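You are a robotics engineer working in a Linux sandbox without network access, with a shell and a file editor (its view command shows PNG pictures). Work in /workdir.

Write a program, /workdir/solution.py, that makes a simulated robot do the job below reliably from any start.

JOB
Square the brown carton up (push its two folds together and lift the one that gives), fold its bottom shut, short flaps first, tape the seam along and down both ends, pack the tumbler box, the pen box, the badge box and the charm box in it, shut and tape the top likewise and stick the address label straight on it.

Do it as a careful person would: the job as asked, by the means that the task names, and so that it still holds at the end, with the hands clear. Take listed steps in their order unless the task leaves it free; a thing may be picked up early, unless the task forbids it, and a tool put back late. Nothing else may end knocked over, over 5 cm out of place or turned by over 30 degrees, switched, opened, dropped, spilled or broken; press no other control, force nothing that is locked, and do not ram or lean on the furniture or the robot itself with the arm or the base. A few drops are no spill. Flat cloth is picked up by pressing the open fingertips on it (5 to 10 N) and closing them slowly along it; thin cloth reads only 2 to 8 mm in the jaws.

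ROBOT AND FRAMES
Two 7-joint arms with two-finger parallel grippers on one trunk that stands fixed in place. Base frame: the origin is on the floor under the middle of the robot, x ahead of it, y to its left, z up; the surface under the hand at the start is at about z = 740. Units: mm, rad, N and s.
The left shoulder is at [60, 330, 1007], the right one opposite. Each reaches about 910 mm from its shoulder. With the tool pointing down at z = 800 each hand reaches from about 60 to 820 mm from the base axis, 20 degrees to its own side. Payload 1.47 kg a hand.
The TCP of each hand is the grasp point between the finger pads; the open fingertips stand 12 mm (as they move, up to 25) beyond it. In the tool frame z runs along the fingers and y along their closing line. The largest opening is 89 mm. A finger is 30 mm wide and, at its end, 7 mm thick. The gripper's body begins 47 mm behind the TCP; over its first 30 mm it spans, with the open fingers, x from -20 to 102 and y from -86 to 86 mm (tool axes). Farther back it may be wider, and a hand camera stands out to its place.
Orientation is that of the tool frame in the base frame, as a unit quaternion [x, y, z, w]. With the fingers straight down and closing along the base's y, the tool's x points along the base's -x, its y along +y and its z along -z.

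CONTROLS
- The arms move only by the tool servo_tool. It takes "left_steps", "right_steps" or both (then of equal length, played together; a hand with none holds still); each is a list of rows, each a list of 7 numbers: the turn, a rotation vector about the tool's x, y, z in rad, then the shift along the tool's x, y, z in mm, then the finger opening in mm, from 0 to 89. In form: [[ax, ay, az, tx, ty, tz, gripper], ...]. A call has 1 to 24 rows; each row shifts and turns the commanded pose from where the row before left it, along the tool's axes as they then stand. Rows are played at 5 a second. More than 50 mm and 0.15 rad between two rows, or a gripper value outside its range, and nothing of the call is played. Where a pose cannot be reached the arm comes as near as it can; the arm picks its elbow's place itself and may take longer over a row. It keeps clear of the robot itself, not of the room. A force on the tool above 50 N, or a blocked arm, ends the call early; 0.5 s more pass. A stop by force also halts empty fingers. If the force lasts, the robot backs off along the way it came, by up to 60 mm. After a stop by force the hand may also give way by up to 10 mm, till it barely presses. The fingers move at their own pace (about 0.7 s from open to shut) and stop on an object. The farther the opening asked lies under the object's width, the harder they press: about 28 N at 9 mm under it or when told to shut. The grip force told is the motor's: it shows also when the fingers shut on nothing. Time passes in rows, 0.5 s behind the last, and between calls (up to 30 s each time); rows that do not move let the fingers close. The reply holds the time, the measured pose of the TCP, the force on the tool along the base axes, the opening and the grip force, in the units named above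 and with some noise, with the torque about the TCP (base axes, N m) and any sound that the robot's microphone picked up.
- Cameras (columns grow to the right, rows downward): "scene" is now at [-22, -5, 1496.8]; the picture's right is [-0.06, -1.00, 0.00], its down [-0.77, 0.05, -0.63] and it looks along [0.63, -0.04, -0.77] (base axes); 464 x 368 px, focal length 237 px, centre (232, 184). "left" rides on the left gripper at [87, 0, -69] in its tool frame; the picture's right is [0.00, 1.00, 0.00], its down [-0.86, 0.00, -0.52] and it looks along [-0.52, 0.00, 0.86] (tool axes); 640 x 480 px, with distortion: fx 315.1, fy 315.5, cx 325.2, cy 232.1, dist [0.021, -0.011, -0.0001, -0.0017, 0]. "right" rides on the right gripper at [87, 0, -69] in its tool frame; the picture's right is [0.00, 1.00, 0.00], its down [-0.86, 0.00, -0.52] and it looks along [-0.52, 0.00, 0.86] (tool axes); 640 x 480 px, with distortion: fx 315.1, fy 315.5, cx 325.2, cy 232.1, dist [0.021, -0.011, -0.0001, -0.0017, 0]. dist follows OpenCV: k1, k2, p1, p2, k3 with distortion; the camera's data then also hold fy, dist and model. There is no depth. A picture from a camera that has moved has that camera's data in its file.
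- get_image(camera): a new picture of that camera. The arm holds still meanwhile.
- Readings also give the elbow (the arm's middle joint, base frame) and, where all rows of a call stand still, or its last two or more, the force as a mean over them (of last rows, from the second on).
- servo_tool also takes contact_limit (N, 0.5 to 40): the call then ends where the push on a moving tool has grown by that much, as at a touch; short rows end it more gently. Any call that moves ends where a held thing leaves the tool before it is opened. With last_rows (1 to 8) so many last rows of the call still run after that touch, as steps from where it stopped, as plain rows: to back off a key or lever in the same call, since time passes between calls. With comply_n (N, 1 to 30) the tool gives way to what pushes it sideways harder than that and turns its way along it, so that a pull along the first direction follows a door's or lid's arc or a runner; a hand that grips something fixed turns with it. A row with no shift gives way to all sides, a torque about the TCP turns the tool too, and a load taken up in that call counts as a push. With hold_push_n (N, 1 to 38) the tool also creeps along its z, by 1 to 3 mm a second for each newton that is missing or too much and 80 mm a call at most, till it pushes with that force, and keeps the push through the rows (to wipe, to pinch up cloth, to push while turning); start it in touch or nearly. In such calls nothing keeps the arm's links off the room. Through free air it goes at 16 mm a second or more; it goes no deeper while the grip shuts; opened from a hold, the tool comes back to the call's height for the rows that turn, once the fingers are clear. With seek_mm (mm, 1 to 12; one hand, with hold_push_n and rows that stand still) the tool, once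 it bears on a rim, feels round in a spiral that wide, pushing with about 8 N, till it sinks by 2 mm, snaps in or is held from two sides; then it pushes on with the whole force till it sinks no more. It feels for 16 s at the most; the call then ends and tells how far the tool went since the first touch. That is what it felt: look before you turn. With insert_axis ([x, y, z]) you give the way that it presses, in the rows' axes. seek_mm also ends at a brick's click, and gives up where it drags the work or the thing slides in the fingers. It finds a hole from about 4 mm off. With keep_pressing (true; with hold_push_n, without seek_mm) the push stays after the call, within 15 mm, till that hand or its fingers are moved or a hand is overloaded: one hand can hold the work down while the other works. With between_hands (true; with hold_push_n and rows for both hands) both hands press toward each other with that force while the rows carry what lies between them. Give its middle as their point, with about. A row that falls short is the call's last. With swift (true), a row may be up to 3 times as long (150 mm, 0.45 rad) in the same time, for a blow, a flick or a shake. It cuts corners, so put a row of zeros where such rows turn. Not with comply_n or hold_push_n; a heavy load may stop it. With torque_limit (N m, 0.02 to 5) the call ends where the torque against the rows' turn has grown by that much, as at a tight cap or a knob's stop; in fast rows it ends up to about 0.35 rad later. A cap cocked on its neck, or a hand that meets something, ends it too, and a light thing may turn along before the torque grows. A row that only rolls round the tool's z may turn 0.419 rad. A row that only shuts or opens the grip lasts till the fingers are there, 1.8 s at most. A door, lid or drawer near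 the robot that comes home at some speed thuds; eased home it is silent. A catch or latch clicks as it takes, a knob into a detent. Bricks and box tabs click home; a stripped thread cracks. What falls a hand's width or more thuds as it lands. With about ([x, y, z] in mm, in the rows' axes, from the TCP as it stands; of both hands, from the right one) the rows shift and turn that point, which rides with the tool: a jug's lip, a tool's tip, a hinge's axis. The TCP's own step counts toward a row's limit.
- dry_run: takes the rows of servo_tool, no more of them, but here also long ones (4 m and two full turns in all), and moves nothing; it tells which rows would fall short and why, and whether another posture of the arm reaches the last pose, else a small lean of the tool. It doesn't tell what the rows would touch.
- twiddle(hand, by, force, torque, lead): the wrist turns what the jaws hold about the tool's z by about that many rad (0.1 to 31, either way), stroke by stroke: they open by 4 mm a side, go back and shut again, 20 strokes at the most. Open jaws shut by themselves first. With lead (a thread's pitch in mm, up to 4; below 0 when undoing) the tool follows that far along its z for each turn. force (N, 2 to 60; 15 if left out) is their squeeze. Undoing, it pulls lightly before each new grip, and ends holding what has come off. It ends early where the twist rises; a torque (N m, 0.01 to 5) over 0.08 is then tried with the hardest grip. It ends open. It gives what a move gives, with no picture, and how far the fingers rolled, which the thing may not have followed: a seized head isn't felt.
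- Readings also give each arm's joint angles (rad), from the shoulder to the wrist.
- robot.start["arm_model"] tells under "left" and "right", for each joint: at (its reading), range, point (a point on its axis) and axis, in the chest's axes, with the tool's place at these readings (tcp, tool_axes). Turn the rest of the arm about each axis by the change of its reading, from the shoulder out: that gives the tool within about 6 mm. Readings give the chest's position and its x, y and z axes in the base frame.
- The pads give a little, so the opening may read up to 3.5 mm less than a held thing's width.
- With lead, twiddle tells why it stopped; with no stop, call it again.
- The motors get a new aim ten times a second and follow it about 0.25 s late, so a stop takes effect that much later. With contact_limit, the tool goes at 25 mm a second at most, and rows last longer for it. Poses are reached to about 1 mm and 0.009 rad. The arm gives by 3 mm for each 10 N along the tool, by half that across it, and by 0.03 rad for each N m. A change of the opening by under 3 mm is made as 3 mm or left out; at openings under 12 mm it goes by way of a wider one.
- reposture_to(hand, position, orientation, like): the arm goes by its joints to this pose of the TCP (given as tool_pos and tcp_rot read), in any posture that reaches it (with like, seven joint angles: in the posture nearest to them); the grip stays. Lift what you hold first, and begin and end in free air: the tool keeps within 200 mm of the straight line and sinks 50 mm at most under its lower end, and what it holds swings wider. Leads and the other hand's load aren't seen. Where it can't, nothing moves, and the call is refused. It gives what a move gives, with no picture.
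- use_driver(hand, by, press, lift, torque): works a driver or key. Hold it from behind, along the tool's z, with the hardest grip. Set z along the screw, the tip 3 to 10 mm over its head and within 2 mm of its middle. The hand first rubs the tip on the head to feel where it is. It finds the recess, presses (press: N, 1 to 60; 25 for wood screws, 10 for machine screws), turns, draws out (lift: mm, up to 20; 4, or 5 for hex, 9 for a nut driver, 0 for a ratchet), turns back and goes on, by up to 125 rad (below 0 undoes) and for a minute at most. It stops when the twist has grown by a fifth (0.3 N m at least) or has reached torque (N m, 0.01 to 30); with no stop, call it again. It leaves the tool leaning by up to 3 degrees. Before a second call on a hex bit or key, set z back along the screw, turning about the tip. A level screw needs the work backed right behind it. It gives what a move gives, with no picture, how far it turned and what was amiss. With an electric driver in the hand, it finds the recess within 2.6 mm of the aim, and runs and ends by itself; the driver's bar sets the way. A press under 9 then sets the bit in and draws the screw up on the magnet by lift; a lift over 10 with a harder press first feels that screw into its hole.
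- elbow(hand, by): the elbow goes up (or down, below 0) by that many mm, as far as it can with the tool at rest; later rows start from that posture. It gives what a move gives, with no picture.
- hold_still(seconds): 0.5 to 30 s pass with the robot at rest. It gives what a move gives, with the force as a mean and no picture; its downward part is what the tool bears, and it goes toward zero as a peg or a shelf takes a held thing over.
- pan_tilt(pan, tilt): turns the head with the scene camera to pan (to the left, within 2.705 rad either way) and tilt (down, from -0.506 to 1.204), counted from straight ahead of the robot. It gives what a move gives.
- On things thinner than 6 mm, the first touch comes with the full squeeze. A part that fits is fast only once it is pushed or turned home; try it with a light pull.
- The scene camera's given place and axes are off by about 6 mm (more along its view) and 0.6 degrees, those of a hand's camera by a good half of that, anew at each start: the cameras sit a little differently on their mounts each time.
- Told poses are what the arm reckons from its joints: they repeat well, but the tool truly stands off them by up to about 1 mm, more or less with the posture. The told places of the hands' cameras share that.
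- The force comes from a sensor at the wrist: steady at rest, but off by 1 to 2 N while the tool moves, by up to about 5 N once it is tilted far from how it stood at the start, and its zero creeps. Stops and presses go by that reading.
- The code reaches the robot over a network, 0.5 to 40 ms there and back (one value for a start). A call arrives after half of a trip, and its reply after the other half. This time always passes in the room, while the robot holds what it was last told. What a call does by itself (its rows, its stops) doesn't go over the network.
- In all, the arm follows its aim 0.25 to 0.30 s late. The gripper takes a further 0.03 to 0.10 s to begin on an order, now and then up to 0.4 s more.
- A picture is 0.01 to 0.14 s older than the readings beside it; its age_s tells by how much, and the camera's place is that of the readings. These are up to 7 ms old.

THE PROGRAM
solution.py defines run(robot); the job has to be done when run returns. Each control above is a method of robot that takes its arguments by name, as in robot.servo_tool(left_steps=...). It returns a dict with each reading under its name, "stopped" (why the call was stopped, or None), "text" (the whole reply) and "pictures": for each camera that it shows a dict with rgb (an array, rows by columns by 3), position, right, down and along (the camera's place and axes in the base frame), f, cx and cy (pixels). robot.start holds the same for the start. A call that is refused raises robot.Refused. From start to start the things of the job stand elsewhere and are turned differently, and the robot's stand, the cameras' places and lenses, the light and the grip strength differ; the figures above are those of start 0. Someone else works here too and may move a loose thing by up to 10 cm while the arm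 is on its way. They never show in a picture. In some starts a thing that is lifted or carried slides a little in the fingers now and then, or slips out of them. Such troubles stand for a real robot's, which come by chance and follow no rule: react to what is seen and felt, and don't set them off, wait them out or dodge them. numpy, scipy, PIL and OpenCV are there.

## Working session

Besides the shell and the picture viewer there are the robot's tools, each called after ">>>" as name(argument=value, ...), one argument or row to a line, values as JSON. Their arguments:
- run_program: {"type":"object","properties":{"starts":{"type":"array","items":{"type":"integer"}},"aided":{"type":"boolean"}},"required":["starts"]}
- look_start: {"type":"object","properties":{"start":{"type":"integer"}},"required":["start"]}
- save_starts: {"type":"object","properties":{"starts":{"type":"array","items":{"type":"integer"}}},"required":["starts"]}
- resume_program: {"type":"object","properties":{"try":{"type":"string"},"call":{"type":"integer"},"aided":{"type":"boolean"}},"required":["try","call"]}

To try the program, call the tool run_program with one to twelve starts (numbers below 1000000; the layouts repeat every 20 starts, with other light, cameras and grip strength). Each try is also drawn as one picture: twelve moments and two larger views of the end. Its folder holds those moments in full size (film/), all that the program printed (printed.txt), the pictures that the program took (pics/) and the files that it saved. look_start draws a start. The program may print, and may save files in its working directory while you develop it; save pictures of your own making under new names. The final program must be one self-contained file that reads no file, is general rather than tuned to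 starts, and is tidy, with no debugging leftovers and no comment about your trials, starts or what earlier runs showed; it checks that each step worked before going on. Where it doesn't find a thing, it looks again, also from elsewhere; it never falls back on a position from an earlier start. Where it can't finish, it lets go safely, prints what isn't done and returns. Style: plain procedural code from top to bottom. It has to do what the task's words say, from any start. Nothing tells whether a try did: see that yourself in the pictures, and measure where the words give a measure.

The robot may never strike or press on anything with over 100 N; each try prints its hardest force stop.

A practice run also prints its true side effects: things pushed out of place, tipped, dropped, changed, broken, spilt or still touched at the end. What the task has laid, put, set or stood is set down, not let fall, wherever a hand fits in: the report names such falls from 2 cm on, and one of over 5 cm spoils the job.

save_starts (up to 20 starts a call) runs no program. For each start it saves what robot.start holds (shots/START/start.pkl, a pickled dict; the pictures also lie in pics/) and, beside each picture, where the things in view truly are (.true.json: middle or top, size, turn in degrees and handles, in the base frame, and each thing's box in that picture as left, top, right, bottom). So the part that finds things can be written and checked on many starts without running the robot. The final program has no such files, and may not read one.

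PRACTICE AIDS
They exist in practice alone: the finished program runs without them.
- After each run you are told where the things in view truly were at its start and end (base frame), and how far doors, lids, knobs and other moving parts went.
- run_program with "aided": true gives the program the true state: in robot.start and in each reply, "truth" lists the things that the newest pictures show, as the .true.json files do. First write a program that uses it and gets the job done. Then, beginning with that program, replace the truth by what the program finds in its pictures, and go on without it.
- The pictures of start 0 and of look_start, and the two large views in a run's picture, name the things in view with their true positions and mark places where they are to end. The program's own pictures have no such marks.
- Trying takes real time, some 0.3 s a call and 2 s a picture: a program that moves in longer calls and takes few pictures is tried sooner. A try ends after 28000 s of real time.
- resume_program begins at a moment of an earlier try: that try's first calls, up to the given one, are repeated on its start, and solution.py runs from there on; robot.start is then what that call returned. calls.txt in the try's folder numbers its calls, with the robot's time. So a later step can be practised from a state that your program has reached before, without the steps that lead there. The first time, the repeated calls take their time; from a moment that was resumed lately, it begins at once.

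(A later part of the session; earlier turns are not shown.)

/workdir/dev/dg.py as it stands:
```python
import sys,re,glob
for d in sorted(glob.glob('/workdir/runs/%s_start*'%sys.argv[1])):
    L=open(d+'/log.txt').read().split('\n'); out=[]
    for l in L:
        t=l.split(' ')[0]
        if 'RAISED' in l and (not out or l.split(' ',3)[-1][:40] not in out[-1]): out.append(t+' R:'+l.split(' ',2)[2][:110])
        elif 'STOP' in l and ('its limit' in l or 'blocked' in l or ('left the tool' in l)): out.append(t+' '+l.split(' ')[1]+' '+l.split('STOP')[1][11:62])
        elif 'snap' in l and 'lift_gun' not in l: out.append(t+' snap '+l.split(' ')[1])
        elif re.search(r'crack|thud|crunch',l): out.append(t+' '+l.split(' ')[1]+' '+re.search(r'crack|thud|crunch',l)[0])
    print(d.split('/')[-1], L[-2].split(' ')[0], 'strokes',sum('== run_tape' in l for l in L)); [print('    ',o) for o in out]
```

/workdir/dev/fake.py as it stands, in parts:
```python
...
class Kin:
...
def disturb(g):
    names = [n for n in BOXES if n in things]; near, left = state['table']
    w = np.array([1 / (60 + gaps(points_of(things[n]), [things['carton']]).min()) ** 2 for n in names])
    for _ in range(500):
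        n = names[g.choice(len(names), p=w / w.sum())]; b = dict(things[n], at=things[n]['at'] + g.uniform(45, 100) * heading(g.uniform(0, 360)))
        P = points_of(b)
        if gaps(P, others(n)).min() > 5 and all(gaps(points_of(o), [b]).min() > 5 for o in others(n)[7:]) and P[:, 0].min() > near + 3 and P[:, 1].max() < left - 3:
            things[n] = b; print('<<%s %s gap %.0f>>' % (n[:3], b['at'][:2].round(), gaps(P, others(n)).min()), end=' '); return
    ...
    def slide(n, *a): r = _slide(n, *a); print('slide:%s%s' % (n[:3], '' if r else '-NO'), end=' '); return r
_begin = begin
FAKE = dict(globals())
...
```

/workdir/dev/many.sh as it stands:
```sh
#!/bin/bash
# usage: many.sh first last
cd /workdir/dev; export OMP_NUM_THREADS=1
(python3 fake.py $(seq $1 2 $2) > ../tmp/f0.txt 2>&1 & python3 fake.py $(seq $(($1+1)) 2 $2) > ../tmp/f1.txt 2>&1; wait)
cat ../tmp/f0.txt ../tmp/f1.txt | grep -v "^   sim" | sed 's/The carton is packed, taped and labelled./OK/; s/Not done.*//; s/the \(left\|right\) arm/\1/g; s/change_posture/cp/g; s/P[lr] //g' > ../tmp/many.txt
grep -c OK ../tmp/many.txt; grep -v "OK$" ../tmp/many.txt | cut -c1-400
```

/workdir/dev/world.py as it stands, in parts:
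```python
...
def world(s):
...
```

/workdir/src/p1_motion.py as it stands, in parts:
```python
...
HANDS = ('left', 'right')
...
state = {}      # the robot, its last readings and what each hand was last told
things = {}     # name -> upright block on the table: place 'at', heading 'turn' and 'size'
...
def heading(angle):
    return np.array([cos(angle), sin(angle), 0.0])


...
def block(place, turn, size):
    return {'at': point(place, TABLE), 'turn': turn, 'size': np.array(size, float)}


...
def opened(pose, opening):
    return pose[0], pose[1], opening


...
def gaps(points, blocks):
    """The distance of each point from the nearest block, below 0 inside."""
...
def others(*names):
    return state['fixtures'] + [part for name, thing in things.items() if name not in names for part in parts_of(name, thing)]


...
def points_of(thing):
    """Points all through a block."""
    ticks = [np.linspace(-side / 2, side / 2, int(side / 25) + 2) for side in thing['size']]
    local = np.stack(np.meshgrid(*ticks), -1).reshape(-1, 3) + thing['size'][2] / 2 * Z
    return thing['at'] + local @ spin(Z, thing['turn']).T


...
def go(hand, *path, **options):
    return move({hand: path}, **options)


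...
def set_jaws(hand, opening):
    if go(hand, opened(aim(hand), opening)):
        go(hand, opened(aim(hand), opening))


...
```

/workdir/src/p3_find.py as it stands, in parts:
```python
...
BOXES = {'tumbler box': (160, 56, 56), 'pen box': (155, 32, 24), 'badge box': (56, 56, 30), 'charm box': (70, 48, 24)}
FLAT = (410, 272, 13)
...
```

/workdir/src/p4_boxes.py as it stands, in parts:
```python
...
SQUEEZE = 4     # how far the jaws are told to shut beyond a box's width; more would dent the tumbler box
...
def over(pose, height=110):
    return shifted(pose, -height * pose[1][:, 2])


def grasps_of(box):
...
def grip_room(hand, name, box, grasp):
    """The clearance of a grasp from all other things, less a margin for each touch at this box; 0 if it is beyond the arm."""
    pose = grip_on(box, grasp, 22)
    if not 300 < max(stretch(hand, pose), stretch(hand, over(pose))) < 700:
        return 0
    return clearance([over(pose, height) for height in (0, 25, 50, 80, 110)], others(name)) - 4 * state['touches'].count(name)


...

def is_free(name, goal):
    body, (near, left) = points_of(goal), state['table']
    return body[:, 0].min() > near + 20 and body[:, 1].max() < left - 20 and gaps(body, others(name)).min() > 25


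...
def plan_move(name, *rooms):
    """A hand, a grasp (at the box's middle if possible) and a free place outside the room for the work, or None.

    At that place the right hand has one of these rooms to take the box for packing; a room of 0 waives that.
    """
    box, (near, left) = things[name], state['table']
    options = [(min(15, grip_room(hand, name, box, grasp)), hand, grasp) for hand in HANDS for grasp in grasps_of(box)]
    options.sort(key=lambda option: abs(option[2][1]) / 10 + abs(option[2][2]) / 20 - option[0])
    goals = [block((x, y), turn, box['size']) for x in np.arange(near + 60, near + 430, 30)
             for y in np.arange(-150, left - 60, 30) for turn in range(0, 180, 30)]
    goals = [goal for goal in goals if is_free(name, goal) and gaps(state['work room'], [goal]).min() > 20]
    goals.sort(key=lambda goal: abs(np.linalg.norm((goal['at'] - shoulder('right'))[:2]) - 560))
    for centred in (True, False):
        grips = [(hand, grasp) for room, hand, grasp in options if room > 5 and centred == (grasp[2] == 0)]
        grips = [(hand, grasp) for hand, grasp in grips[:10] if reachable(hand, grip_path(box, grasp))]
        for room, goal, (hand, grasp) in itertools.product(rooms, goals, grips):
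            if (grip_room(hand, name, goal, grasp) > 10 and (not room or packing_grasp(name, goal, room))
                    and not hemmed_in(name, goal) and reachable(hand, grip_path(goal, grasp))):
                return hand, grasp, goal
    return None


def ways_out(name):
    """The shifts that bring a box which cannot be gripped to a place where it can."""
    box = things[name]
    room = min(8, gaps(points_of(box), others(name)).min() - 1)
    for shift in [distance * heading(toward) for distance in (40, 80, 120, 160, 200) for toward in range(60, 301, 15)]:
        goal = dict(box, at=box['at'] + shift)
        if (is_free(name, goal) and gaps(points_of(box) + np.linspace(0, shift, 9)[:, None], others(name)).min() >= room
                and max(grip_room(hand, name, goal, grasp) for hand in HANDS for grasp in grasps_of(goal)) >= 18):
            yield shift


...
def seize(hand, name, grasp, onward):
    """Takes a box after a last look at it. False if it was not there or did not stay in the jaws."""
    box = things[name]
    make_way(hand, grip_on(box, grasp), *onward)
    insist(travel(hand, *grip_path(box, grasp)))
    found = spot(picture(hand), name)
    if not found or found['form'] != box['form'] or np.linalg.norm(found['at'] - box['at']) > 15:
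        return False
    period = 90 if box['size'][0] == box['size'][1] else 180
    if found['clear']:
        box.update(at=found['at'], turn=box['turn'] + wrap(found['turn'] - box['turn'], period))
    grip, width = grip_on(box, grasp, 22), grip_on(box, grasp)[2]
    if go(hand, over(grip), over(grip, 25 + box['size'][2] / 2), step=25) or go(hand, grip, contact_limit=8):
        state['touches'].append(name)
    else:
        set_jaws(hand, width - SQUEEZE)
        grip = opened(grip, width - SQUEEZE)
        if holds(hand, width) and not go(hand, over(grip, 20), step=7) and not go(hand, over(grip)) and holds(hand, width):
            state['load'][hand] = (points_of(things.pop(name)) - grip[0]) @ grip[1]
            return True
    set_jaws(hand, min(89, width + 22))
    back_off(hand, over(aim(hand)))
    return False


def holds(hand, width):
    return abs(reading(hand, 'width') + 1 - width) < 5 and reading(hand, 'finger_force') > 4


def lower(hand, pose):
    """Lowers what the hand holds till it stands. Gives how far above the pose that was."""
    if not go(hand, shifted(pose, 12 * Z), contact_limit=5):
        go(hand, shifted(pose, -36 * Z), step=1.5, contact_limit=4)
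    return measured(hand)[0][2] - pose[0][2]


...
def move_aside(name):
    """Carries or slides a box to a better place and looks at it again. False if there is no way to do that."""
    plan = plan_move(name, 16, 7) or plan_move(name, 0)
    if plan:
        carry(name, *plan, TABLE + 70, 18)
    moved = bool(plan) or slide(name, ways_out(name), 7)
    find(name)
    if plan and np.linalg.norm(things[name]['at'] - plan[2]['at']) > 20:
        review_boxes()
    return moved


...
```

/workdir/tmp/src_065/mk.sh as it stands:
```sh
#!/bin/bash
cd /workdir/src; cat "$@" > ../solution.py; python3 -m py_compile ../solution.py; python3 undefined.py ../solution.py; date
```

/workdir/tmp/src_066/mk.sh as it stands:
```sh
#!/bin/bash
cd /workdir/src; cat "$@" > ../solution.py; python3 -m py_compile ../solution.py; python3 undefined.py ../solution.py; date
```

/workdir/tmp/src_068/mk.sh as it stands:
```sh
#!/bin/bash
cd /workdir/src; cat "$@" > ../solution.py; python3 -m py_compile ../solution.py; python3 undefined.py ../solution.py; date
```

```bash
cd /workdir/dev; grep -c slide ../tmp/many.txt; grep slide ../tmp/many.txt | cut -c1-260; grep -o "gap [0-9]*" ../tmp/many.txt | awk '{print $2}' | sort -n | tr '\n' ' '; echo; DISTURB=1 B=1 V=1 OMP_NUM_THREADS=1 python3 fake.py 78 | cut -c1-900
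```

```text
8
26: first <<tum [737. 408.] gap 98>> l:pen slide:cha-NO l:tum r:tum r:pen r:bad slide:cha l:cha r:cha OK
46: raise l:pen <<pen [416. 117.] gap 43>> l:tum r:tum r:pen r:bad slide:cha l:cha r:cha OK
21: raise drag l:pen <<bad [ 706. -125.] gap 19>> slide:tum l:tum r:tum r:pen r:bad r:cha OK
29: raise <<pen [418.  29.] gap 20>> r:tum r:pen r:bad slide:cha l:cha r:cha OK
45: first <<pen [338. 172.] gap 78>> drag l:tum r:tum r:pen slide:bad r:bad l:cha r:cha OK
49: pack_boxes drag <<bad [414.  63.] gap 27>> r:tum r:pen r:bad slide:cha l:cha r:cha OK
57: first <<pen [500.  -1.] gap 12>> l:pen [cp<cp<travel: left fell short] r:tum r:pen r:bad slide:cha l:cha r:cha OK
69: pack_boxes l:pen <<pen [422. -34.] gap 19>> r:tum r:pen r:bad slide:cha l:cha r:cha OK
6 6 8 8 9 12 13 13 13 13 14 14 15 17 18 18 19 19 20 22 24 26 26 27 28 30 30 32 33 35 36 37 37 38 39 39 39 41 41 41 43 43 44 44 44 46 51 52 54 61 62 68 73 78 80 94 98 103 106 128 
78: first <<cha [558. 193.] gap 6>> drag l:pen (0, -15, 0) [513.7 120. ] 0 Pl Pr Pl Pr Pl Pr Pl l:tum (180, -30, 0) [663.7 -60. ] 90 Pl [seize<carry<carry: the left arm fell short] Pl l:tum (180, -30, 0) [663.7 -60. ] 90 Pl [seize<carry<carry: the left arm fell short] Pl l:tum (180, -30, 0) [663.7 -60. ] 90 Pl [seize<carry<carry: the left arm fell short] Pl l:tum (180, -30, 0) [663.7 -60. ] 90 Pl [seize<carry<carry: the left arm fell short] Pl l:tum (180, -30, 0) [663.7 -60. ] 90 Pl [seize<carry<carry: the left arm fell short] Pl l:tum (180, -30, 0) [663.7 -60. ] 90 Pl [seize<carry<carry: the left arm fell short] Pl l:tum (180, -30, 0) [663.7 -60. ] 90 Pl [seize<carry<carry: the left arm fell short] Pl l:tum (180, -30, 0) [663.7 -60. ] 90 Pl [seize<carry<carry: the left arm fell short] Pl Stopped: the tumbler box could not be packed. Not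 done: packing the boxes, folding the top, taping t
   sim 406 cpu 56
```

```bash
cd /workdir/src; python3 - <<'E'
def sub(f, a, b):
    s = open(f).read(); assert s.count(a) == 1, (f, a, s.count(a)); open(f, 'w').write(s.replace(a, b))
sub('p4_boxes.py', '''def is_free(name, goal):
    body, (near, left) = points_of(goal), state['table']
    return body[:, 0].min() > near + 20 and body[:, 1].max() < left - 20 and gaps(body, others(name)).min() > 25
''', '''def is_free(name, goal, gap=25):
    body, (near, left) = points_of(goal), state['table']
    return min(body[:, 0].min() - near + 5, left + 5 - body[:, 1].max(), gaps(body, others(name)).min()) > gap
''')
sub('p4_boxes.py', '''    options = [(min(15, grip_room(hand, name, box, grasp)), hand, grasp) for hand in HANDS for grasp in grasps_of(box)]
''', '''    options = [(min(15, grip_room(hand, name, box, grasp)), hand, grasp) for hand in HANDS for grasp in grasps_of(box)
               if state['touches'].count((name, hand, grasp)) < 2]
''')
sub('p4_boxes.py', '''        state['touches'].append(name)
''', '''        state['touches'] += [name, (name, hand, grasp)]
''')
sub('p4_boxes.py', '''    """The shifts that bring a box which cannot be gripped to a place where it can."""
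    box = things[name]
    room = min(8, gaps(points_of(box), others(name)).min() - 1)
    for shift in [distance * heading(toward) for distance in (40, 80, 120, 160, 200) for toward in range(60, 301, 15)]:
        goal = dict(box, at=box['at'] + shift)
        if (is_free(name, goal) and gaps(points_of(box) + np.linspace(0, shift, 9)[:, None], others(name)).min() >= room
                and max(grip_room(hand, name, goal, grasp) for hand in HANDS for grasp in grasps_of(goal)) >= 18):
            yield shift
''', '''    """The shifts that bring a box which cannot be gripped to a place where it can, those to an open place first."""
    box = things[name]
    room = min(8, gaps(points_of(box), others(name)).min() - 1)
    wide = itertools.product([25], [18], (40, 80, 120, 160, 200), range(60, 301, 15))
    tight = itertools.product([8], [10], (20, 35, 50, 80, 120), range(0, 360, 15))
    for gap, grip, distance, toward in itertools.chain(wide, tight):
        shift = distance * heading(toward)
        goal = dict(box, at=box['at'] + shift)
        if (is_free(name, goal, gap) and gaps(points_of(box) + np.linspace(0, shift, 9)[:, None], others(name)).min() >= room
                and max(grip_room(hand, name, goal, grasp) for hand in HANDS for grasp in grasps_of(goal)) >= grip):
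            yield shift
''')
sub('p4_boxes.py', '''    moved = bool(plan) or slide(name, ways_out(name), 7)
''', '''    moved = bool(plan) or slide(name, list(itertools.islice(ways_out(name), 40)), 7)
''')
s = open('../dev/fake.py').read()
s = s.replace("if gaps(P, others(n)).min() > 5 and", "if 5 < gaps(P, others(n)).min() < int(os.environ['DISTURB']) and")
open('../dev/fake.py', 'w').write(s)
E
./mk.sh p[1-8]_*.py; cd ../dev; DISTURB=999 OMP_NUM_THREADS=1 python3 fake.py 78 | sed 's/P[lr] //g' | cut -c1-600 &
cd /workdir/dev; python3 - <<'E'
exec(open('world.py').read())
world(15)
things['pen box'] = dict(block((402.5, 36.2), -0.4, BOXES['pen box']), form=0); things['carton'] = block((432.7, -198.1), 89.8, FLAT)
t0 = time.time(); w = list(ways_out('pen box')); print(len(w), np.round(w[:6]), time.time() - t0)
E
wait
```

```text
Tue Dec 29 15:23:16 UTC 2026
27 [[-28.  28.   0.]
 [ 10.  17.   0.]
 [  5.  19.   0.]
 [  0.  20.   0.]
 [ -5.  19.   0.]
 [-10.  17.   0.]] 13.62395429611206
78: first <<cha [558. 193.] gap 6>> drag l:pen l:tum [seize<carry<carry: the left arm fell short] l:tum [seize<carry<carry: the left arm fell short] l:tum [seize<carry<carry: the left arm fell short] l:tum [seize<carry<carry: the left arm fell short] l:tum [seize<carry<carry: the left arm fell short] l:tum [seize<carry<carry: the left arm fell short] l:tum [seize<carry<carry: the left arm fell short] l:tum [seize<carry<carry: the left arm fell short] Stopped: the tumbler box could not be packed. Not done: packing the boxes, folding the top, taping the top, sticking the label on.
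   sim 406 cpu 64
```

```bash
cd /workdir/src; python3 - <<'E'
def sub(f, a, b):
    s = open(f).read(); assert s.count(a) == 1, (f, a, s.count(a)); open(f, 'w').write(s.replace(a, b))
sub('p4_boxes.py', "and max(grip_room(hand, name, goal, grasp) for hand in HANDS for grasp in grasps_of(goal)) >= grip):", "and any(grip_room(hand, name, goal, grasp) >= grip for hand in HANDS for grasp in grasps_of(goal))):")
E
./mk.sh p[1-8]_*.py; cd ../dev; sed 's/^_begin = begin$/_sz = seize\ndef seize(hand, name, grasp, onward):\n    r = _sz(hand, name, grasp, onward)\n    if not r: print("\\n", grasp, things[name]["at"], things[name]["turn"], "grip", grip_on(things[name], grasp, 22)[0], "stretch", [stretch(hand, p) for p in grip_path(things[name], grasp)], reading(hand, "joint angles"), "ease", ease(hand, reading(hand, "joint angles")[None], grip_path(things[name], grasp)), state["dbg"])\n    return r\n_mv = move\ndef move(paths, *a, **k):\n    r = _mv(paths, *a, **k)\n    if r: state["dbg"] = [(p[-1][0], aim(h)[0], reading(h, "joint angles")) for h, p in paths.items()]\n    return r\n_begin = begin/' fake.py > fake2.py; DISTURB=999 OMP_NUM_THREADS=1 python3 fake2.py 78 | cut -c1-600 | head -8
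```

```text
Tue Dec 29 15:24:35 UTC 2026
78: first <<cha [558. 193.] gap 6>> drag l:pen Pl Pr Pl Pr Pl Pr Pl l:tum Pl [move<seize<seize: the left arm fell short] 
 (180, -30, 0) [529.  255.8 740. ] 176.6947013982413 grip [518.2 256.4 790.1] stretch [np.float64(301.643525988768), np.float64(341.5571034438104)] [ 3.1  0.8 -3.   2.9  0.1  0.6  0.1] ease [-1.] [(array([463.3, 259.6, 885.4]), array([464.9, 320.1, 885.3]), array([ 3.1,  0.3, -3.1,  2.8, -0.3,  0.1,  0.4]))]
Pl l:tum Pl [move<seize<seize: the left arm fell short] 
 (180, -30, 0) [529.  255.8 740. ] 176.6947013982413 grip [518.2 256.4 790.1] stretch [np.float64(301.643525988768), np.float64(341.5571034438104)] [ 3.1  0.8 -3.   2.9  0.1  0.6  0.1] ease [-1.] [(array([463.3, 259.6, 885.4]), array([464.9, 320.1, 885.3]), array([ 3.1,  0.3, -3.1,  2.8, -0.3,  0.1,  0.4]))]
Pl l:tum Pl [move<seize<seize: the left arm fell short] 
 (180, -30, 0) [529.  255.8 740. ] 176.6947013982413 grip [518.2 256.4 790.1] stretch [np.float64(301.643525988768), np.float64(341.5571034438104)] [ 3.1  0.8 -3.   2.9  0.1  0.6  0.1] ease [-1.] [(array([463.3, 259.6, 885.4]), array([464.9, 320.1, 885.3]), array([ 3.1,  0.3, -3.1,  2.8, -0.3,  0.1,  0.4]))]
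Pl l:tum Pl [move<seize<seize: the left arm fell short] 
 (180, -30, 0) [529.  255.8 740. ] 176.6947013982413 grip [518.2 256.4 790.1] stretch [np.float64(301.643525988768), np.float64(341.5571034438104)] [ 3.1  0.8 -3.   2.9  0.1  0.6  0.1] ease [-1.] [(array([463.3, 259.6, 885.4]), array([464.9, 320.1, 885.3]), array([ 3.1,  0.3, -3.1,  2.8, -0.3,  0.1,  0.4]))]
```

```bash
cd /workdir/src; python3 - <<'E'
def sub(f, a, b):
    s = open(f).read(); assert s.count(a) == 1, (f, a, s.count(a)); open(f, 'w').write(s.replace(a, b))
sub('p4_boxes.py', '''    if go(hand, over(grip), over(grip, 25 + box['size'][2] / 2), step=25) or go(hand, grip, contact_limit=8):
        state['touches'] += [name, (name, hand, grasp)]
    else:
        set_jaws(hand, width - SQUEEZE)
        grip = opened(grip, width - SQUEEZE)
        if holds(hand, width) and not go(hand, over(grip, 20), step=7) and not go(hand, over(grip)) and holds(hand, width):
            state['load'][hand] = (points_of(things.pop(name)) - grip[0]) @ grip[1]
            return True
    set_jaws''', '''    stopped = go(hand, over(grip), over(grip, 25 + box['size'][2] / 2), step=25) or go(hand, grip, contact_limit=8)
    if not stopped:
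        grip = opened(grip, width - SQUEEZE)
        set_jaws(hand, grip[2])
        stopped = holds(hand, width) and (go(hand, over(grip, 20), step=7) or go(hand, over(grip)))
        if holds(hand, width) and not stopped:
            state['load'][hand] = (points_of(things.pop(name)) - grip[0]) @ grip[1]
            return True
        if holds(hand, width):
            lower(hand, grip)
    if stopped and 'left the' not in stopped:
        state['touches'] += [name, (name, hand, grasp)]
    set_jaws''')
E
grep -rhoE "STOP stopped in row [0-9]+ \([a-z]+ hand\): [^;]{0,70}" ../runs/06[5-9]_*/log.txt | sed 's/row [0-9]*//' | sort | uniq -c | sort -rn | head
```

```text
    401 STOP stopped in  (right hand): the force on the tool changed by as much as was asked
    236 STOP stopped in  (left hand): the force on the tool changed by as much as was asked
     10 STOP stopped in  (right hand): the held thing left the tool
      2 STOP stopped in  (left hand): the held thing left the tool
      1 STOP stopped in  (left hand): the arm was blocked
```

```bash
cd /workdir/src; sed -i "s/if stopped and 'left the' not in stopped:/if stopped and 'held thing left' not in stopped:/" p4_boxes.py; ./mk.sh p[1-8]_*.py; cd ../dev; (time DISTURB=20 ./many.sh 78 137) > ../tmp/mc2.txt 2>&1; cat ../tmp/mc2.txt
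```

```text
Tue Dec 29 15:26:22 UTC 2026
Still running in the background as job /tmp/bash_jobs.1000/dfb737613bf0 (pid 10706).
```

```bash
cd /workdir/dev; python3 dg.py 069 | cut -c1-200 | head -80
```

```text
069_start206 1139 strokes 2
069_start230 1146 strokes 2
069_start231 1201 strokes 2
     959 travel<lay_gun_down  row 3 (right hand): the held thing left the tool; 
069_start232 1121 strokes 2
069_start233 1118 strokes 2
069_start234 1167 strokes 2
069_start235 78 strokes 0
     72 R:square_up RuntimeError('the boxes could not be moved out of the way') 
069_start236 1187 strokes 2
069_start237 1152 strokes 2
069_start238 1199 strokes 2
069_start239 1519 strokes 4
     335 R:run_tape RuntimeError('no tape comes off the roll') 
     634 travel<lay_gun_down  row 6 (right hand): the held thing left the tool; 
     1064 travel<carry  row 9 (left hand): the held thing left the tool; t
069_start248 1092 strokes 2
```

```bash
cd /workdir/runs/069_start239; grep -n "== \(tape_seam\|take_gun\|run_tape\|lay_gun\|is_taped\|pack\|move_aside\|lay_flat\)\|RAISED\|-> is_taped\|-> tape_share\|held thing\|-> touch_right\|-> roll\|SPOT.*gun" log.txt | cut -c1-170 | head -90
```

```text
6:8 SPOT v01 gun [ 692.2 -606. ] 37.2 form 0 UNCLEAR 
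13:13 SPOT v02 gun [ 705.4 -631.8] 38.3 form 0 clear true [701.0, -630.0, 769.0] 37.0
114:263 == tape_seam 928.5
129:279 == take_gun
131:283 SPOT v13 gun [ 705.1 -631.7] 38.5 form 0 clear 
143:313 == run_tape 928.5
150:325    -> touch_right_end -1.7
160:330    -> roll -2.4
164:335 RAISED run_tape RuntimeError('no tape comes off the roll') 
169:340 == lay_gun_down
181:358 RESUMED ['right'] stopped in row 6 (left hand): the held thing left the tool; the comman [ 0.2 -0.1 -0.1]
188:364 SPOT v15 gun [ 709.7 -633.9] 40.8 form 0 clear true [706.0, -631.0, 769.0] 40.0
189:364 == is_taped 928.5
194:374    -> tape_share 0.0
195:374    -> is_taped False
210:393 == take_gun
212:397 SPOT v17 gun [ 709.6 -635.4] 40.4 form 0 clear 
224:428 == run_tape 928.5
229:438 RESUMED ['left'] stopped in row 1 (left hand): the held thing left the tool; the comman [-1.2  2.   7.5]
233:440    -> touch_right_end -0.3
244:447    -> roll -0.5
248:451 RAISED run_tape RuntimeError('no tape comes off the roll') 
253:456 == lay_gun_down
266:478 RESUMED ['right'] stopped in row 6 (left hand): the held thing left the tool; the comman [ 0.  -0.1 -0.1]
273:484 SPOT v19 gun [ 715.9 -628.5] 39.1 form 0 clear true [712.0, -626.0, 769.0] 38.0
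274:484 == is_taped 928.5
279:494    -> tape_share 0.0
280:494    -> is_taped False
295:512 == take_gun
297:515 SPOT v21 gun [ 715.3 -629.5] 38.9 form 0 clear 
309:546 == run_tape 928.5
316:557    -> touch_right_end -0.9
326:563    -> roll -1.7
338:581    -> roll -2.4
342:582 RESUMED ['right'] stopped in row 3 (left hand): the held thing left the tool; the comman [ 0.  -0.6 -2.9]
360:602    -> roll -1.7
374:619    -> roll 4.7
379:625 == lay_gun_down
381:633 RESUMED ['left'] stopped in row 6 (right hand): the held thing left the tool; the comma [ 1.2 -0.7  3.2]
383:634 travel<lay_gun_down r [ 665 -660  999] F[ 0.1 -0.5 -0.3] w0.0 g21  STOP stopped in row 6 (right hand): the held thing left the tool; the commanded pose is now the
387:640 RESUMED ['left'] stopped in row 4 (left hand): the held thing left the tool; the comman [-0.1 -0.5  1.2]
392:645 SPOT v23 gun [ 812.7 -759.8] 30.7 form 1 clear 
394:649 SPOT v24 gun [ 812.1 -757.9] 31.9 form 1 clear true [814.0, -759.0, 767.0] 31.0
395:649 == take_gun
397:652 SPOT v25 gun [ 811.2 -758.9] 31.7 form 1 clear true [814.0, -759.0, 767.0] 31.0
413:671 SPOT v26 gun [ 694.7 -657.2] 27.2 form 1 clear true [696.0, -659.0, 768.0] 27.0
433:731 SPOT v28 gun [ 627.9 -626.9] 360.2 form 0 clear true [626.0, -621.0, 769.0] -1.0
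440:746 == lay_gun_down
452:765 SPOT v30 gun [ 708.9 -634.5] 39.3 form 0 clear true [706.0, -631.0, 769.0] 38.0
453:765 == is_taped 928.5
458:775    -> tape_share 1.0
461:778    -> tape_share 1.0
464:782    -> tape_share 1.0
465:782    -> is_taped True
479:806 RESUMED ['left', 'right'] stopped in row 14 (right hand): the held thing left the tool; the comm [-0.5  1.6  0.9] [ 0.2 -3.2 -0.6]
492:837 == pack_boxes
498:840 == pack tumbler box -33 747
499:840 == move_aside tumbler box
551:934 == pack pen box -33 747
552:934 == move_aside pen box
595:1009 == pack badge box 82 747
616:1043 == pack charm box 74 777.0
617:1043 == move_aside charm box
629:1062 RESUMED ['right'] stopped in row 9 (left hand): the held thing left the tool; the comman [ 0.4 -0.4 -0.4]
631:1064 travel<carry l [533 -31 837] F[-0.1 -0.4  1.1] w44.0  STOP stopped in row 9 (left hand): the held thing left the tool; the commanded pose is now the measured one
686:1192 == tape_seam 845.5
700:1209 == take_gun
702:1212 SPOT v54 gun [ 709.6 -633.4] 39.3 form 0 clear 
714:1242 == run_tape 845.5
721:1253    -> touch_right_end -0.2
731:1259    -> roll -1.8
743:1277    -> roll -0.1
747:1278 RESUMED ['right'] stopped in row 3 (left hand): the held thing left the tool; the comman [ 0.3 -0.4 -3.6]
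765:1298    -> roll -0.5
777:1314    -> roll 2.1
782:1320 == lay_gun_down
798:1345 SPOT v56 gun [ 710.5 -632.1] 38.9 form 0 clear true [707.0, -629.0, 769.0] 38.0
799:1345 == is_taped 845.5
806:1358    -> tape_share 1.0
809:1361    -> tape_share 1.0
812:1365    -> tape_share 1.0
813:1365    -> is_taped True
```

```bash
cd /workdir/runs/069_start239; sed -n '131,164p;232,248p;314,332p' log.txt | cut -c1-150
```

```text
283 SPOT v13 gun [ 705.1 -631.7] 38.5 form 0 clear 
291 SWING right [ 2.  -0.5 -2.2  1.6 -0.5  0.9  0.3] [-0.7 -0.4  0.   2.5  0.9  0.6  1.8] True
293 travel<take_gun r [ 669 -681  910] F[ 0.  -0.2 -0.3] w55.5  
294 take_gun<tape_seam r [ 669 -681  826] F[-0.1 -0.3  0.1] w55.5  
298 take_gun<tape_seam r [ 679 -672  771] F[-0.2 -0.1  0. ] w55.5  
299 set_jaws<take_gun r [ 679 -672  771] F[0.4 0.4 0.1] w21.8  
301 take_gun<tape_seam r [ 679 -673  819] F[-0.2 -0.4 -4.5] w21.8  
301 == poise_gun 928.5
305 poise_gun<tape_seam r [ 452 -567 1019] F[ 0.1 -0.1 -4. ] w21.8 g29  
309 SWING right [-0.6 -0.4 -0.   2.5  0.9  0.6  1.8] [ 1.6 -0.9 -1.6  1.3  0.2  1.4 -0.3] True
311 poise_gun<tape_seam r [ 602 -391 1189] F[ 0.1 -0.1 -4.2] w21.8 g27  
312 ELBOW right [  95.1 -537.  1218.2] [ 139.9 -606.9 1081. ] [1.69, -1.4, -1.1, 1.65, -0.5, 1.2, 0.25]
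313 == run_tape 928.5
313 == touch_right_end 928.5
316 touch_right_end<run_tape r [ 680 -534 1065] F[-0.2  0.  -4.6] w21.8 g28  
320 touch_right_end<run_tape r [ 679 -535  973] F[-0.1  0.  -4.1] w21.8 g28 | l [ 481.4 -168.5  948.3] F[-2.5  3.2 21.5] T[2.3 0.6 0.1]  
323 RESUMED ['left'] stopped in row 11 (right hand): the force on the tool changed by as mu [-1.6  2.6  7.5]
325 touch_right_end<run_tape l [ 482 -170  948] F[-1.9  5.2 27.6] w79.5  
325 touch_right_end<run_tape r [ 668 -514  974] F[ 0.2 -0.5 -4.2] w21.8 g28 | l [ 482.  -170.   947.6] F[-1.9  5.2 27.6] T[1.9 0.9 0.2]  STOP stopped 
325    -> touch_right_end -1.7
325 == allow_for_slide -1.7099495536065534
325    -> allow_for_slide -1.7
325 == roll -6.709949553606553
326 roll<run_tape r [ 666 -512  974] F[ 4.  -7.2 -3.5] w21.8 g28 | l [ 481.9 -170.1  947.5] F[-2.3  5.5 27.8] T[1.9 0.7 0.3]  
327 roll<run_tape r [ 666 -512  973] F[ 3.7 -7.4 -3.3] w21.8 g28 | l [ 481.8 -170.2  947.5] F[-2.5  5.3 27.7] T[1.8 0.6 0.4]  
327 roll<run_tape r [ 665 -512  973] F[ 4.4 -8.3 -3.3] w21.8 g28 | l [ 481.8 -170.2  947.5] F[-2.4  5.3 27.7] T[1.9 0.8 0.4]  
328 roll<run_tape r [ 664 -512  983] F[ 4.2 -8.  -5. ] w21.8 g28 | l [ 481.8 -170.2  947.5] F[-2.5  5.2 27.7] T[1.9 0.7 0.8]  
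329 roll<run_tape r [ 664 -511  993] F[ 4.4 -8.3 -5.2] w21.8 g27 | l [ 481.8 -170.2  947.5] F[-2.4  5.1 27.6] T[1.9 0.6 0.8]  
330 roll<run_tape r [ 664 -511 1006] F[ 4.2 -8.3 -5. ] w21.8 g28 | l [ 481.8 -170.2  947.5] F[-2.5  5.1 27.6] T[1.9 0.5 0.8]  
330    -> roll -2.4
333 round_corner<run_tape r [ 657 -498 1038] F[ 3.7 -7.5 -5.1] w22.6 g28 | l [ 481.8 -170.1  947.7] F[-3.5  6.6 28.2] T[1.9 1.3 0.4]  
334 round_corner<run_tape r [ 657 -494 1046] F[ 2.1 -4.8 -0.8] w21.8 g28 | l [ 481.9 -170.2  947.6] F[-3.5  6.1 27.9] T[1.9 1.1 0.5]  
335 round_corner<run_tape r [ 656 -492 1050] F[ 0.5 -1.6 -2.8] w21.8 g27 | l [ 481.8 -170.1  947.7] F[-3.5  6.3 28.1] T[2.  1.  0.6]  
335 RAISED run_tape RuntimeError('no tape comes off the roll') 
440 touch_right_end<run_tape r [ 669 -512  972] F[ 0.7 -1.5 -4.4] w21.8 g28 | l [ 481.5 -174.1  948.3] F[ 1.3 -1.  25. ] T[ 1.2 -0.7 -0.2]  STOP stopp
440    -> touch_right_end -0.3
440 == allow_for_slide -0.3268839745876
440    -> allow_for_slide -0.3
440 == roll -5.3268839745876
441 roll<run_tape r [ 667 -511  973] F[ 3.2 -6.9 -4. ] w21.8 g28 | l [ 481.2 -173.7  948.3] F[ 0.4  0.6 25.9] T[ 1.9 -0.5 -0.2]  
442 roll<run_tape r [ 667 -510  974] F[ 3.6 -8.2 -3.5] w21.8 g28 | l [ 480.9 -173.6  948.1] F[-0.2  0.9 26. ] T[ 1.9 -0.7  0. ]  
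443 roll<run_tape r [ 666 -509  983] F[ 3.8 -7.3 -5.2] w21.8 g28 | l [ 480.5 -173.2  948.1] F[-1.2  2.3 26.2] T[ 2.1 -0.7  0. ]  
444 roll<run_tape r [ 666 -509  984] F[ 3.8 -7.4 -5.2] w21.8 g28 | l [ 480.5 -173.1  948.1] F[-1.3  2.3 26.2] T[ 2.1 -0.8  0.1]  
444 roll<run_tape r [ 665 -509  984] F[ 4.7 -8.6 -4.5] w22.6 g27 | l [ 480.5 -172.9  948.3] F[-1.7  2.7 26.4] T[ 2.4 -0.6  0.2]  
445 roll<run_tape r [ 665 -508  994] F[ 4.3 -8.7 -5.1] w22.6 g28 | l [ 480.4 -172.6  948.3] F[-2.1  3.3 26.4] T[ 2.4 -0.7  0. ]  
447 roll<run_tape r [ 665 -508 1006] F[ 4.4 -8.2 -5.2] w22.6 g28 | l [ 480.2 -172.5  948.3] F[-2.4  3.7 26.6] T[ 2.6 -0.6  0. ]  
447    -> roll -0.5
449 round_corner<run_tape r [ 658 -494 1039] F[ 4.4 -6.9 -4.8] w22.6 g28 | l [ 480.4 -172.7  948.3] F[-1.4  2.8 26. ] T[ 2.2 -0.4 -0.3]  
450 round_corner<run_tape r [ 658 -495 1044] F[ 3.6 -6.6 -5.2] w22.6 g28 | l [ 480.4 -172.7  948.3] F[-1.4  2.8 26.2] T[ 2.4 -0.3 -0.2]  
451 round_corner<run_tape r [ 657 -490 1050] F[ 0.9 -1.6 -1.6] w21.8 g28 | l [ 481.3 -173.7  948.3] F[ 1.4 -1.1 24.6] T[ 1.  -0.8 -0.1]  
451 RAISED run_tape RuntimeError('no tape comes off the roll') 
557 touch_right_end<run_tape l [ 480 -172  948] F[-2.   3.4 25.3] w78.8  
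557 touch_right_end<run_tape r [ 670 -512  972] F[ 0.8 -1.4 -4.4] w21.8 g28 | l [ 480.  -171.9  947.9] F[-2.   3.4 25.3] T[ 3.1  0.3 -0.4]  STOP stopp
557    -> touch_right_end -0.9
557 == allow_for_slide -0.9253290684759468
557    -> allow_for_slide -0.9
557 == roll -5.925329068475946
558 roll<run_tape r [ 668 -510  973] F[ 3.9 -7.1 -3.9] w21.8 g28 | l [ 479.8 -171.8  948. ] F[-2.1  3.6 25.5] T[ 2.6  0.  -0.3]  
559 roll<run_tape r [ 668 -510  973] F[ 4.5 -8.4 -3.7] w21.8 g28 | l [ 479.8 -171.8  948. ] F[-2.2  3.6 25.6] T[ 2.7  0.  -0.2]  
560 roll<run_tape r [ 667 -509  983] F[ 3.9 -7.4 -5.6] w22.6 g28 | l [ 479.8 -171.8  948. ] F[-2.3  3.7 25.9] T[ 3.  -0.1 -0.1]  
561 roll<run_tape r [ 667 -509  984] F[ 4.3 -8.5 -5. ] w22.6 g28 | l [ 479.8 -171.8  948. ] F[-2.2  3.5 25.8] T[ 3.  -0.1 -0.1]  
562 roll<run_tape r [ 667 -508  993] F[ 4.6 -8.4 -5.6] w22.6 g27 | l [ 479.8 -171.8  948. ] F[-2.3  3.5 25.7] T[ 2.8 -0.1 -0.2] : rip 
563 roll<run_tape r [ 666 -508 1005] F[ 4.3 -8.6 -5.7] w22.6 g28 | l [ 479.6 -171.7  948. ] F[-2.7  4.2 26. ] T[ 3.1 -0.1 -0.2]  
563    -> roll -1.7
565 round_corner<run_tape r [ 660 -495 1039] F[ 3.8 -7.7 -4.8] w22.6 g28 | l [ 479.7 -171.8  948. ] F[-2.2  3.5 25.5] T[ 2.9 -0.4  0.1] : rip 
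566 round_corner<run_tape r [ 659 -492 1046] F[ 2.5 -4.6 -1.1] w21.8 g28 | l [ 479.8 -171.8  948. ] F[-1.8  3.2 25.2] T[ 2.8 -0.2 -0.8] : rip 
567 round_corner<run_tape r [ 658 -489 1049] F[ 0.5 -1.1 -2.8] w21.8 g28 | l [ 479.8 -171.8  948.1] F[-1.9  3.1 25.4] T[ 2.7 -0.2  0.3]  
571 run_tape<tape_seam r [ 617 -418 1113] F[ 0.  -0.4 -4.5] w21.8 g28 | l [ 479.8 -171.8  948.1] F[-1.7  2.9 25.3] T[ 2.7 -0.2 -0.3]  
571 == roll -2
572 roll<run_tape r [ 617 -418 1108] F[ 0.6 -1.4  5.6] w21.8 g28 | l [ 479.8 -171.8  948.1] F[-1.6  2.7 25.2] T[ 2.6 -0.3  0.5]  
```

```bash
cd /workdir/runs; for d in 05*_start* 06*_start*; do n=$(grep -c "no tape comes off" $d/printed.txt 2>/dev/null); [ "${n:-0}" -gt 0 ] && echo "$d $n $(tail -1 $d/printed.txt | cut -c1-80)"; done; ls -d 05*_start* 06*_start* | wc -l; cat ../tmp/mc2.txt
```

```text
054_start105 1 Stopped: the tape does not run along the seam and down both ends. Not done: tapi
058_start122 1 The carton is packed, taped and labelled.
058_start123 1 Stopped: a move was stopped: the right arm fell short. Not done: turning the car
058_start128 1 Stopped: the gun cannot be reached or has no free place. Not done: taping the bo
061_start159 1 Stopped: the carton was not found. Not done: folding the top, taping the top, st
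064_start162 1 Stopped: a move was stopped: stopped in row 17 (right hand): the force on the to
064_start163 1 Stopped: 'NoneType' object is not subscriptable. Not done: taping the bottom, tu
068_start203 2 The carton is packed, taped and labelled.
069_start239 2 The carton is packed, taped and labelled.
154
```

```bash
cd /workdir/runs; for d in 068_start203 058_start122 061_start159 058_start123; do echo "## $d"; grep -n -B22 "RAISED run_tape RuntimeError('no tape" $d/log.txt | grep "roll<run\|RAISED\|touch_right_end -" | cut -c1-100 | awk '{k=$0} {print}' | awk 'NR%1==0' | sed 's/roll<run_tape//' | tail -22; done
```

```text
## 068_start203
177-399    -> touch_right_end -3.6
181-400  r [ 658 -510  974] F[ 4.4 -8.4 -4. ] w22.0 g20 | l [ 467.9 -172.1  947. ] F[-2
182-401  r [ 657 -510  974] F[ 4.7 -9.2 -3.7] w22.0 g20 | l [ 467.9 -172.2  947. ] F[-2
183-402  r [ 657 -508  984] F[ 4.1 -8.7 -5.6] w22.3 g19 | l [ 467.9 -172.2  947. ] F[-2
184-403  r [ 656 -509  985] F[ 4.8 -9.3 -5. ] w22.3 g20 | l [ 467.9 -172.2  947. ] F[-2
185-404  r [ 656 -507  995] F[ 4.4 -8.5 -5.6] w22.7 g20 | l [ 468.  -172.2  947. ] F[-2
186-405  r [ 656 -507  996] F[ 5.  -9.2 -5.4] w23.0 g20 | l [ 468.  -172.2  947. ] F[-2
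187-406  r [ 656 -506 1006] F[ 4.7 -8.7 -5.8] w23.8 g20 | l [ 468.  -172.2  947. ] F[-2
192:410 RAISED run_tape RuntimeError('no tape comes off the roll') 
584-1105    -> touch_right_end -1.2
588-1106  r [ 645 -499  891] F[ 3.1 -7.  -4.3] w22.0 g20 | l [ 456.4 -163.4  862.4] F[-
589-1107  r [ 644 -499  892] F[ 4.1 -9.  -3.9] w22.0 g20 | l [ 456.4 -163.4  862.4] F[-
590-1108  r [ 644 -497  900] F[ 4.4 -8.4 -5.8] w22.7 g19 | l [ 456.4 -163.5  862.4] F[-
591-1109  r [ 644 -497  900] F[ 4.4 -8.2 -5.8] w22.7 g20 | l [ 456.3 -163.6  862.4] F[-
592-1110  r [ 643 -497  901] F[ 4.9 -9.3 -5. ] w22.7 g20 | l [ 456.2 -163.6  862.4] F[-
593-1111  r [ 643 -496  912] F[ 4.3 -8.3 -5.7] w23.8 g19 | l [ 456.3 -163.6  862.4] F[-
594-1112  r [ 643 -495  924] F[ 3.8 -7.9 -5.7] w24.1 g20 | l [ 456.3 -163.6  862.4] F[-
599:1117 RAISED run_tape RuntimeError('no tape comes off the roll') 
## 058_start122
470-844  r [ 615 -466  884] F[ 1.5 -5.6 -6. ] w22.0 g25  
471-845  r [ 614 -465  885] F[ 2.2 -7.9 -5.8] w22.0 g25  
472-846  r [ 613 -464  897] F[ 2.5 -7.7 -7.8] w22.3 g24  
473-847  r [ 613 -464  911] F[ 2.5 -7.7 -7.8] w22.3 g25  
474-848  r [ 613 -463  923] F[ 2.2 -8.1 -7.9] w22.9 g25  
479:852 RAISED run_tape RuntimeError('no tape comes off the roll') 
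## 061_start159
138-314    -> touch_right_end -2.4
142-315  r [ 679 -462  968] F[ 3.1 -6.9 -3.4] w22.1 g27 | l [ 491.9 -119.   947.7] F[-1
143-316  r [ 679 -462  967] F[ 3.3 -7.2 -3.5] w22.1 g27 | l [ 491.9 -119.   947.7] F[-1
144-317  r [ 678 -460  980] F[ 2.7 -7.4 -5. ] w22.1 g27 | l [ 491.9 -119.   947.7] F[-1
145-318  r [ 678 -460  980] F[ 2.8 -7.5 -4.9] w22.1 g27 | l [ 491.9 -119.   947.7] F[-1
146-319  r [ 678 -460  994] F[ 4.3 -8.4 -5.3] w22.4 g27 | l [ 491.8 -119.   947.7] F[-1
147-320  r [ 678 -460 1006] F[ 4.1 -8.5 -5.3] w22.4 g27 | l [ 491.8 -119.   947.7] F[-1
152:325 RAISED run_tape RuntimeError('no tape comes off the roll') 
## 058_start123
184-398  r [ 655 -511  968] F[  6.  -11.4  -1.4] w22.0 g25  
185-399  r [ 655 -509  980] F[  5.1 -10.6  -3.2] w22.4 g25  
186-400  r [ 654 -510  981] F[  6.2 -11.6  -2.3] w22.4 g25  
187-401  r [ 654 -510  995] F[  5.8 -11.4  -3.2] w22.4 g25  
188-402  r [ 654 -508 1006] F[  6.2 -11.6  -3.4] w22.4 g25  
193:406 RAISED run_tape RuntimeError('no tape comes off the roll') 
```

```bash
cd /workdir/dev; cat ../tmp/mc2.txt; grep -c slide ../tmp/many.txt; grep "NO\|short" ../tmp/many.txt | cut -c1-250 | head -20
```

```text
60
   sim 368 cpu 25
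   sim 394 cpu 39
   sim 365 cpu 17
   sim 341 cpu 12

real	12m11.017s
user	23m21.377s
sys	0m0.634s
14
78: first <<cha [558. 193.] gap 6>> drag l:pen l:tum [seize<carry<carry: left fell short] l:tum r:tum l:pen r:pen l:bad r:bad r:cha OK
82: pack_boxes [cp<cp<travel: left fell short] <<cha [525. -35.] gap 13>> l:tum r:tum l:pen r:pen r:bad slide:cha r:cha OK
105: first <<pen [399. 278.] gap 6>> drag [cp<cp<travel: right fell short] [turn_carton<persist<stand_carton: no posture] l:tum r:tum l:pen r:pen slide:bad r:bad l:cha r:cha OK
117: first <<pen [492. 107.] gap 5>> [cp<cp<travel: left fell short] r:tum r:pen r:bad l:cha r:cha OK
```

```bash
cd /workdir/src; ./mk.sh p[1-8]_*.py d0_debug.py >/dev/null
```

```text
(no output)
```

>>> run_program(
  starts=[235],
  aided=true,
)

```text
start 235: the program ran to its end; ended at 1154 s after 578 calls; force stops 0; side effects: none; picture: runs/070_start235/film.png
truly, at the start (base frame, mm): brown carton middle [440.0, -110.0, 742.0], turned -90.0 degrees; tumbler box middle [503.0, 305.0, 768.0], turned 122.0 degrees; brown carton inside top [395.0, -110.0, 828.0], turned -90.0 degrees; pen box middle [465.0, 72.0, 752.0], turned -1.0 degrees; badge box middle [363.0, 142.0, 755.0], turned 26.0 degrees; charm box middle [518.0, 150.0, 752.0], turned 2.0 degrees; address label middle [650.0, 125.0, 830.0], turned -90.0 degrees; brown carton back top flap middle [534.0, -280.0, 752.0], turned to 0.0 degrees (shut 90.0, open 0.0); brown carton back wall middle [440.0, -280.0, 752.0], turned to 178.0 degrees (shut 90.0, open 0.0); brown carton front top flap middle [534.0, -110.0, 742.0], turned to 0.0 degrees (shut 90.0, open 0.0); brown carton back bottom flap middle [346.0, -280.0, 752.0], turned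 to 0.0 degrees (shut 90.0, open 0.0); brown carton left top flap middle [530.0, -75.0, 749.0], turned to 0.0 degrees (shut 90.0, open 0.0); brown carton left wall middle [440.0, -75.0, 749.0], turned to 2.0 degrees (shut 90.0, open 0.0); label block middle [650.0, 125.0, 785.0], turned -90.0 degrees; brown carton front bottom flap middle [346.0, -110.0, 742.0], turned to 0.0 degrees (shut 90.0, open 0.0); brown carton left bottom flap middle [350.0, -75.0, 749.0], turned to 0.0 degrees (shut 90.0, open 0.0)
truly, at the end (base frame, mm): brown carton middle [579.0, -193.0, 792.0], turned -61.0 degrees; address label middle [538.0, -208.0, 845.0], turned -152.0 degrees; blue tape gun middle [474.0, -540.0, 769.0], turned 10.0 degrees; brown carton back wall middle [427.0, -277.0, 792.0], turned to 90.2 degrees (shut 90.0, open 0.0); brown carton back top flap middle [465.0, -256.0, 843.0], turned to 90.1 degrees (shut 90.0, open 0.0)
truly, parts that move: brown carton back top flap turns from 90 (shut) to 0 (open) degrees: 0 at the start, 0 to 90.3 on the way, 90.1 at the end; brown carton back wall turns from 90 (shut) to 0 (open) degrees: 178 at the start, 49.4 to 178 on the way, 90.2 at the end; brown carton front top flap turns from 90 (shut) to 0 (open) degrees: 0 at the start, -0.1 to 90.3 on the way, 90.2 at the end; brown carton back bottom flap turns from 90 (shut) to 0 (open) degrees: 0 at the start, 0 to 90.3 on the way, 90 at the end; brown carton left top flap turns from 90 (shut) to 0 (open) degrees: 0 at the start, 0 to 104.3 on the way, 89.9 at the end; brown carton left wall turns from 90 (shut) to 0 (open) degrees: 2 at the start, 2 to 130.6 on the way, 89.8 at the end; brown carton front bottom flap turns from 90 (shut) to 0 (open) degrees: 0 at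 the start, 0 to 90.3 on the way, 90 at the end; brown carton left bottom flap turns from 90 (shut) to 0 (open) degrees: 0 at the start, 0 to 107.8 on the way, 89.7 at the end
The carton is packed, taped and labelled.
```

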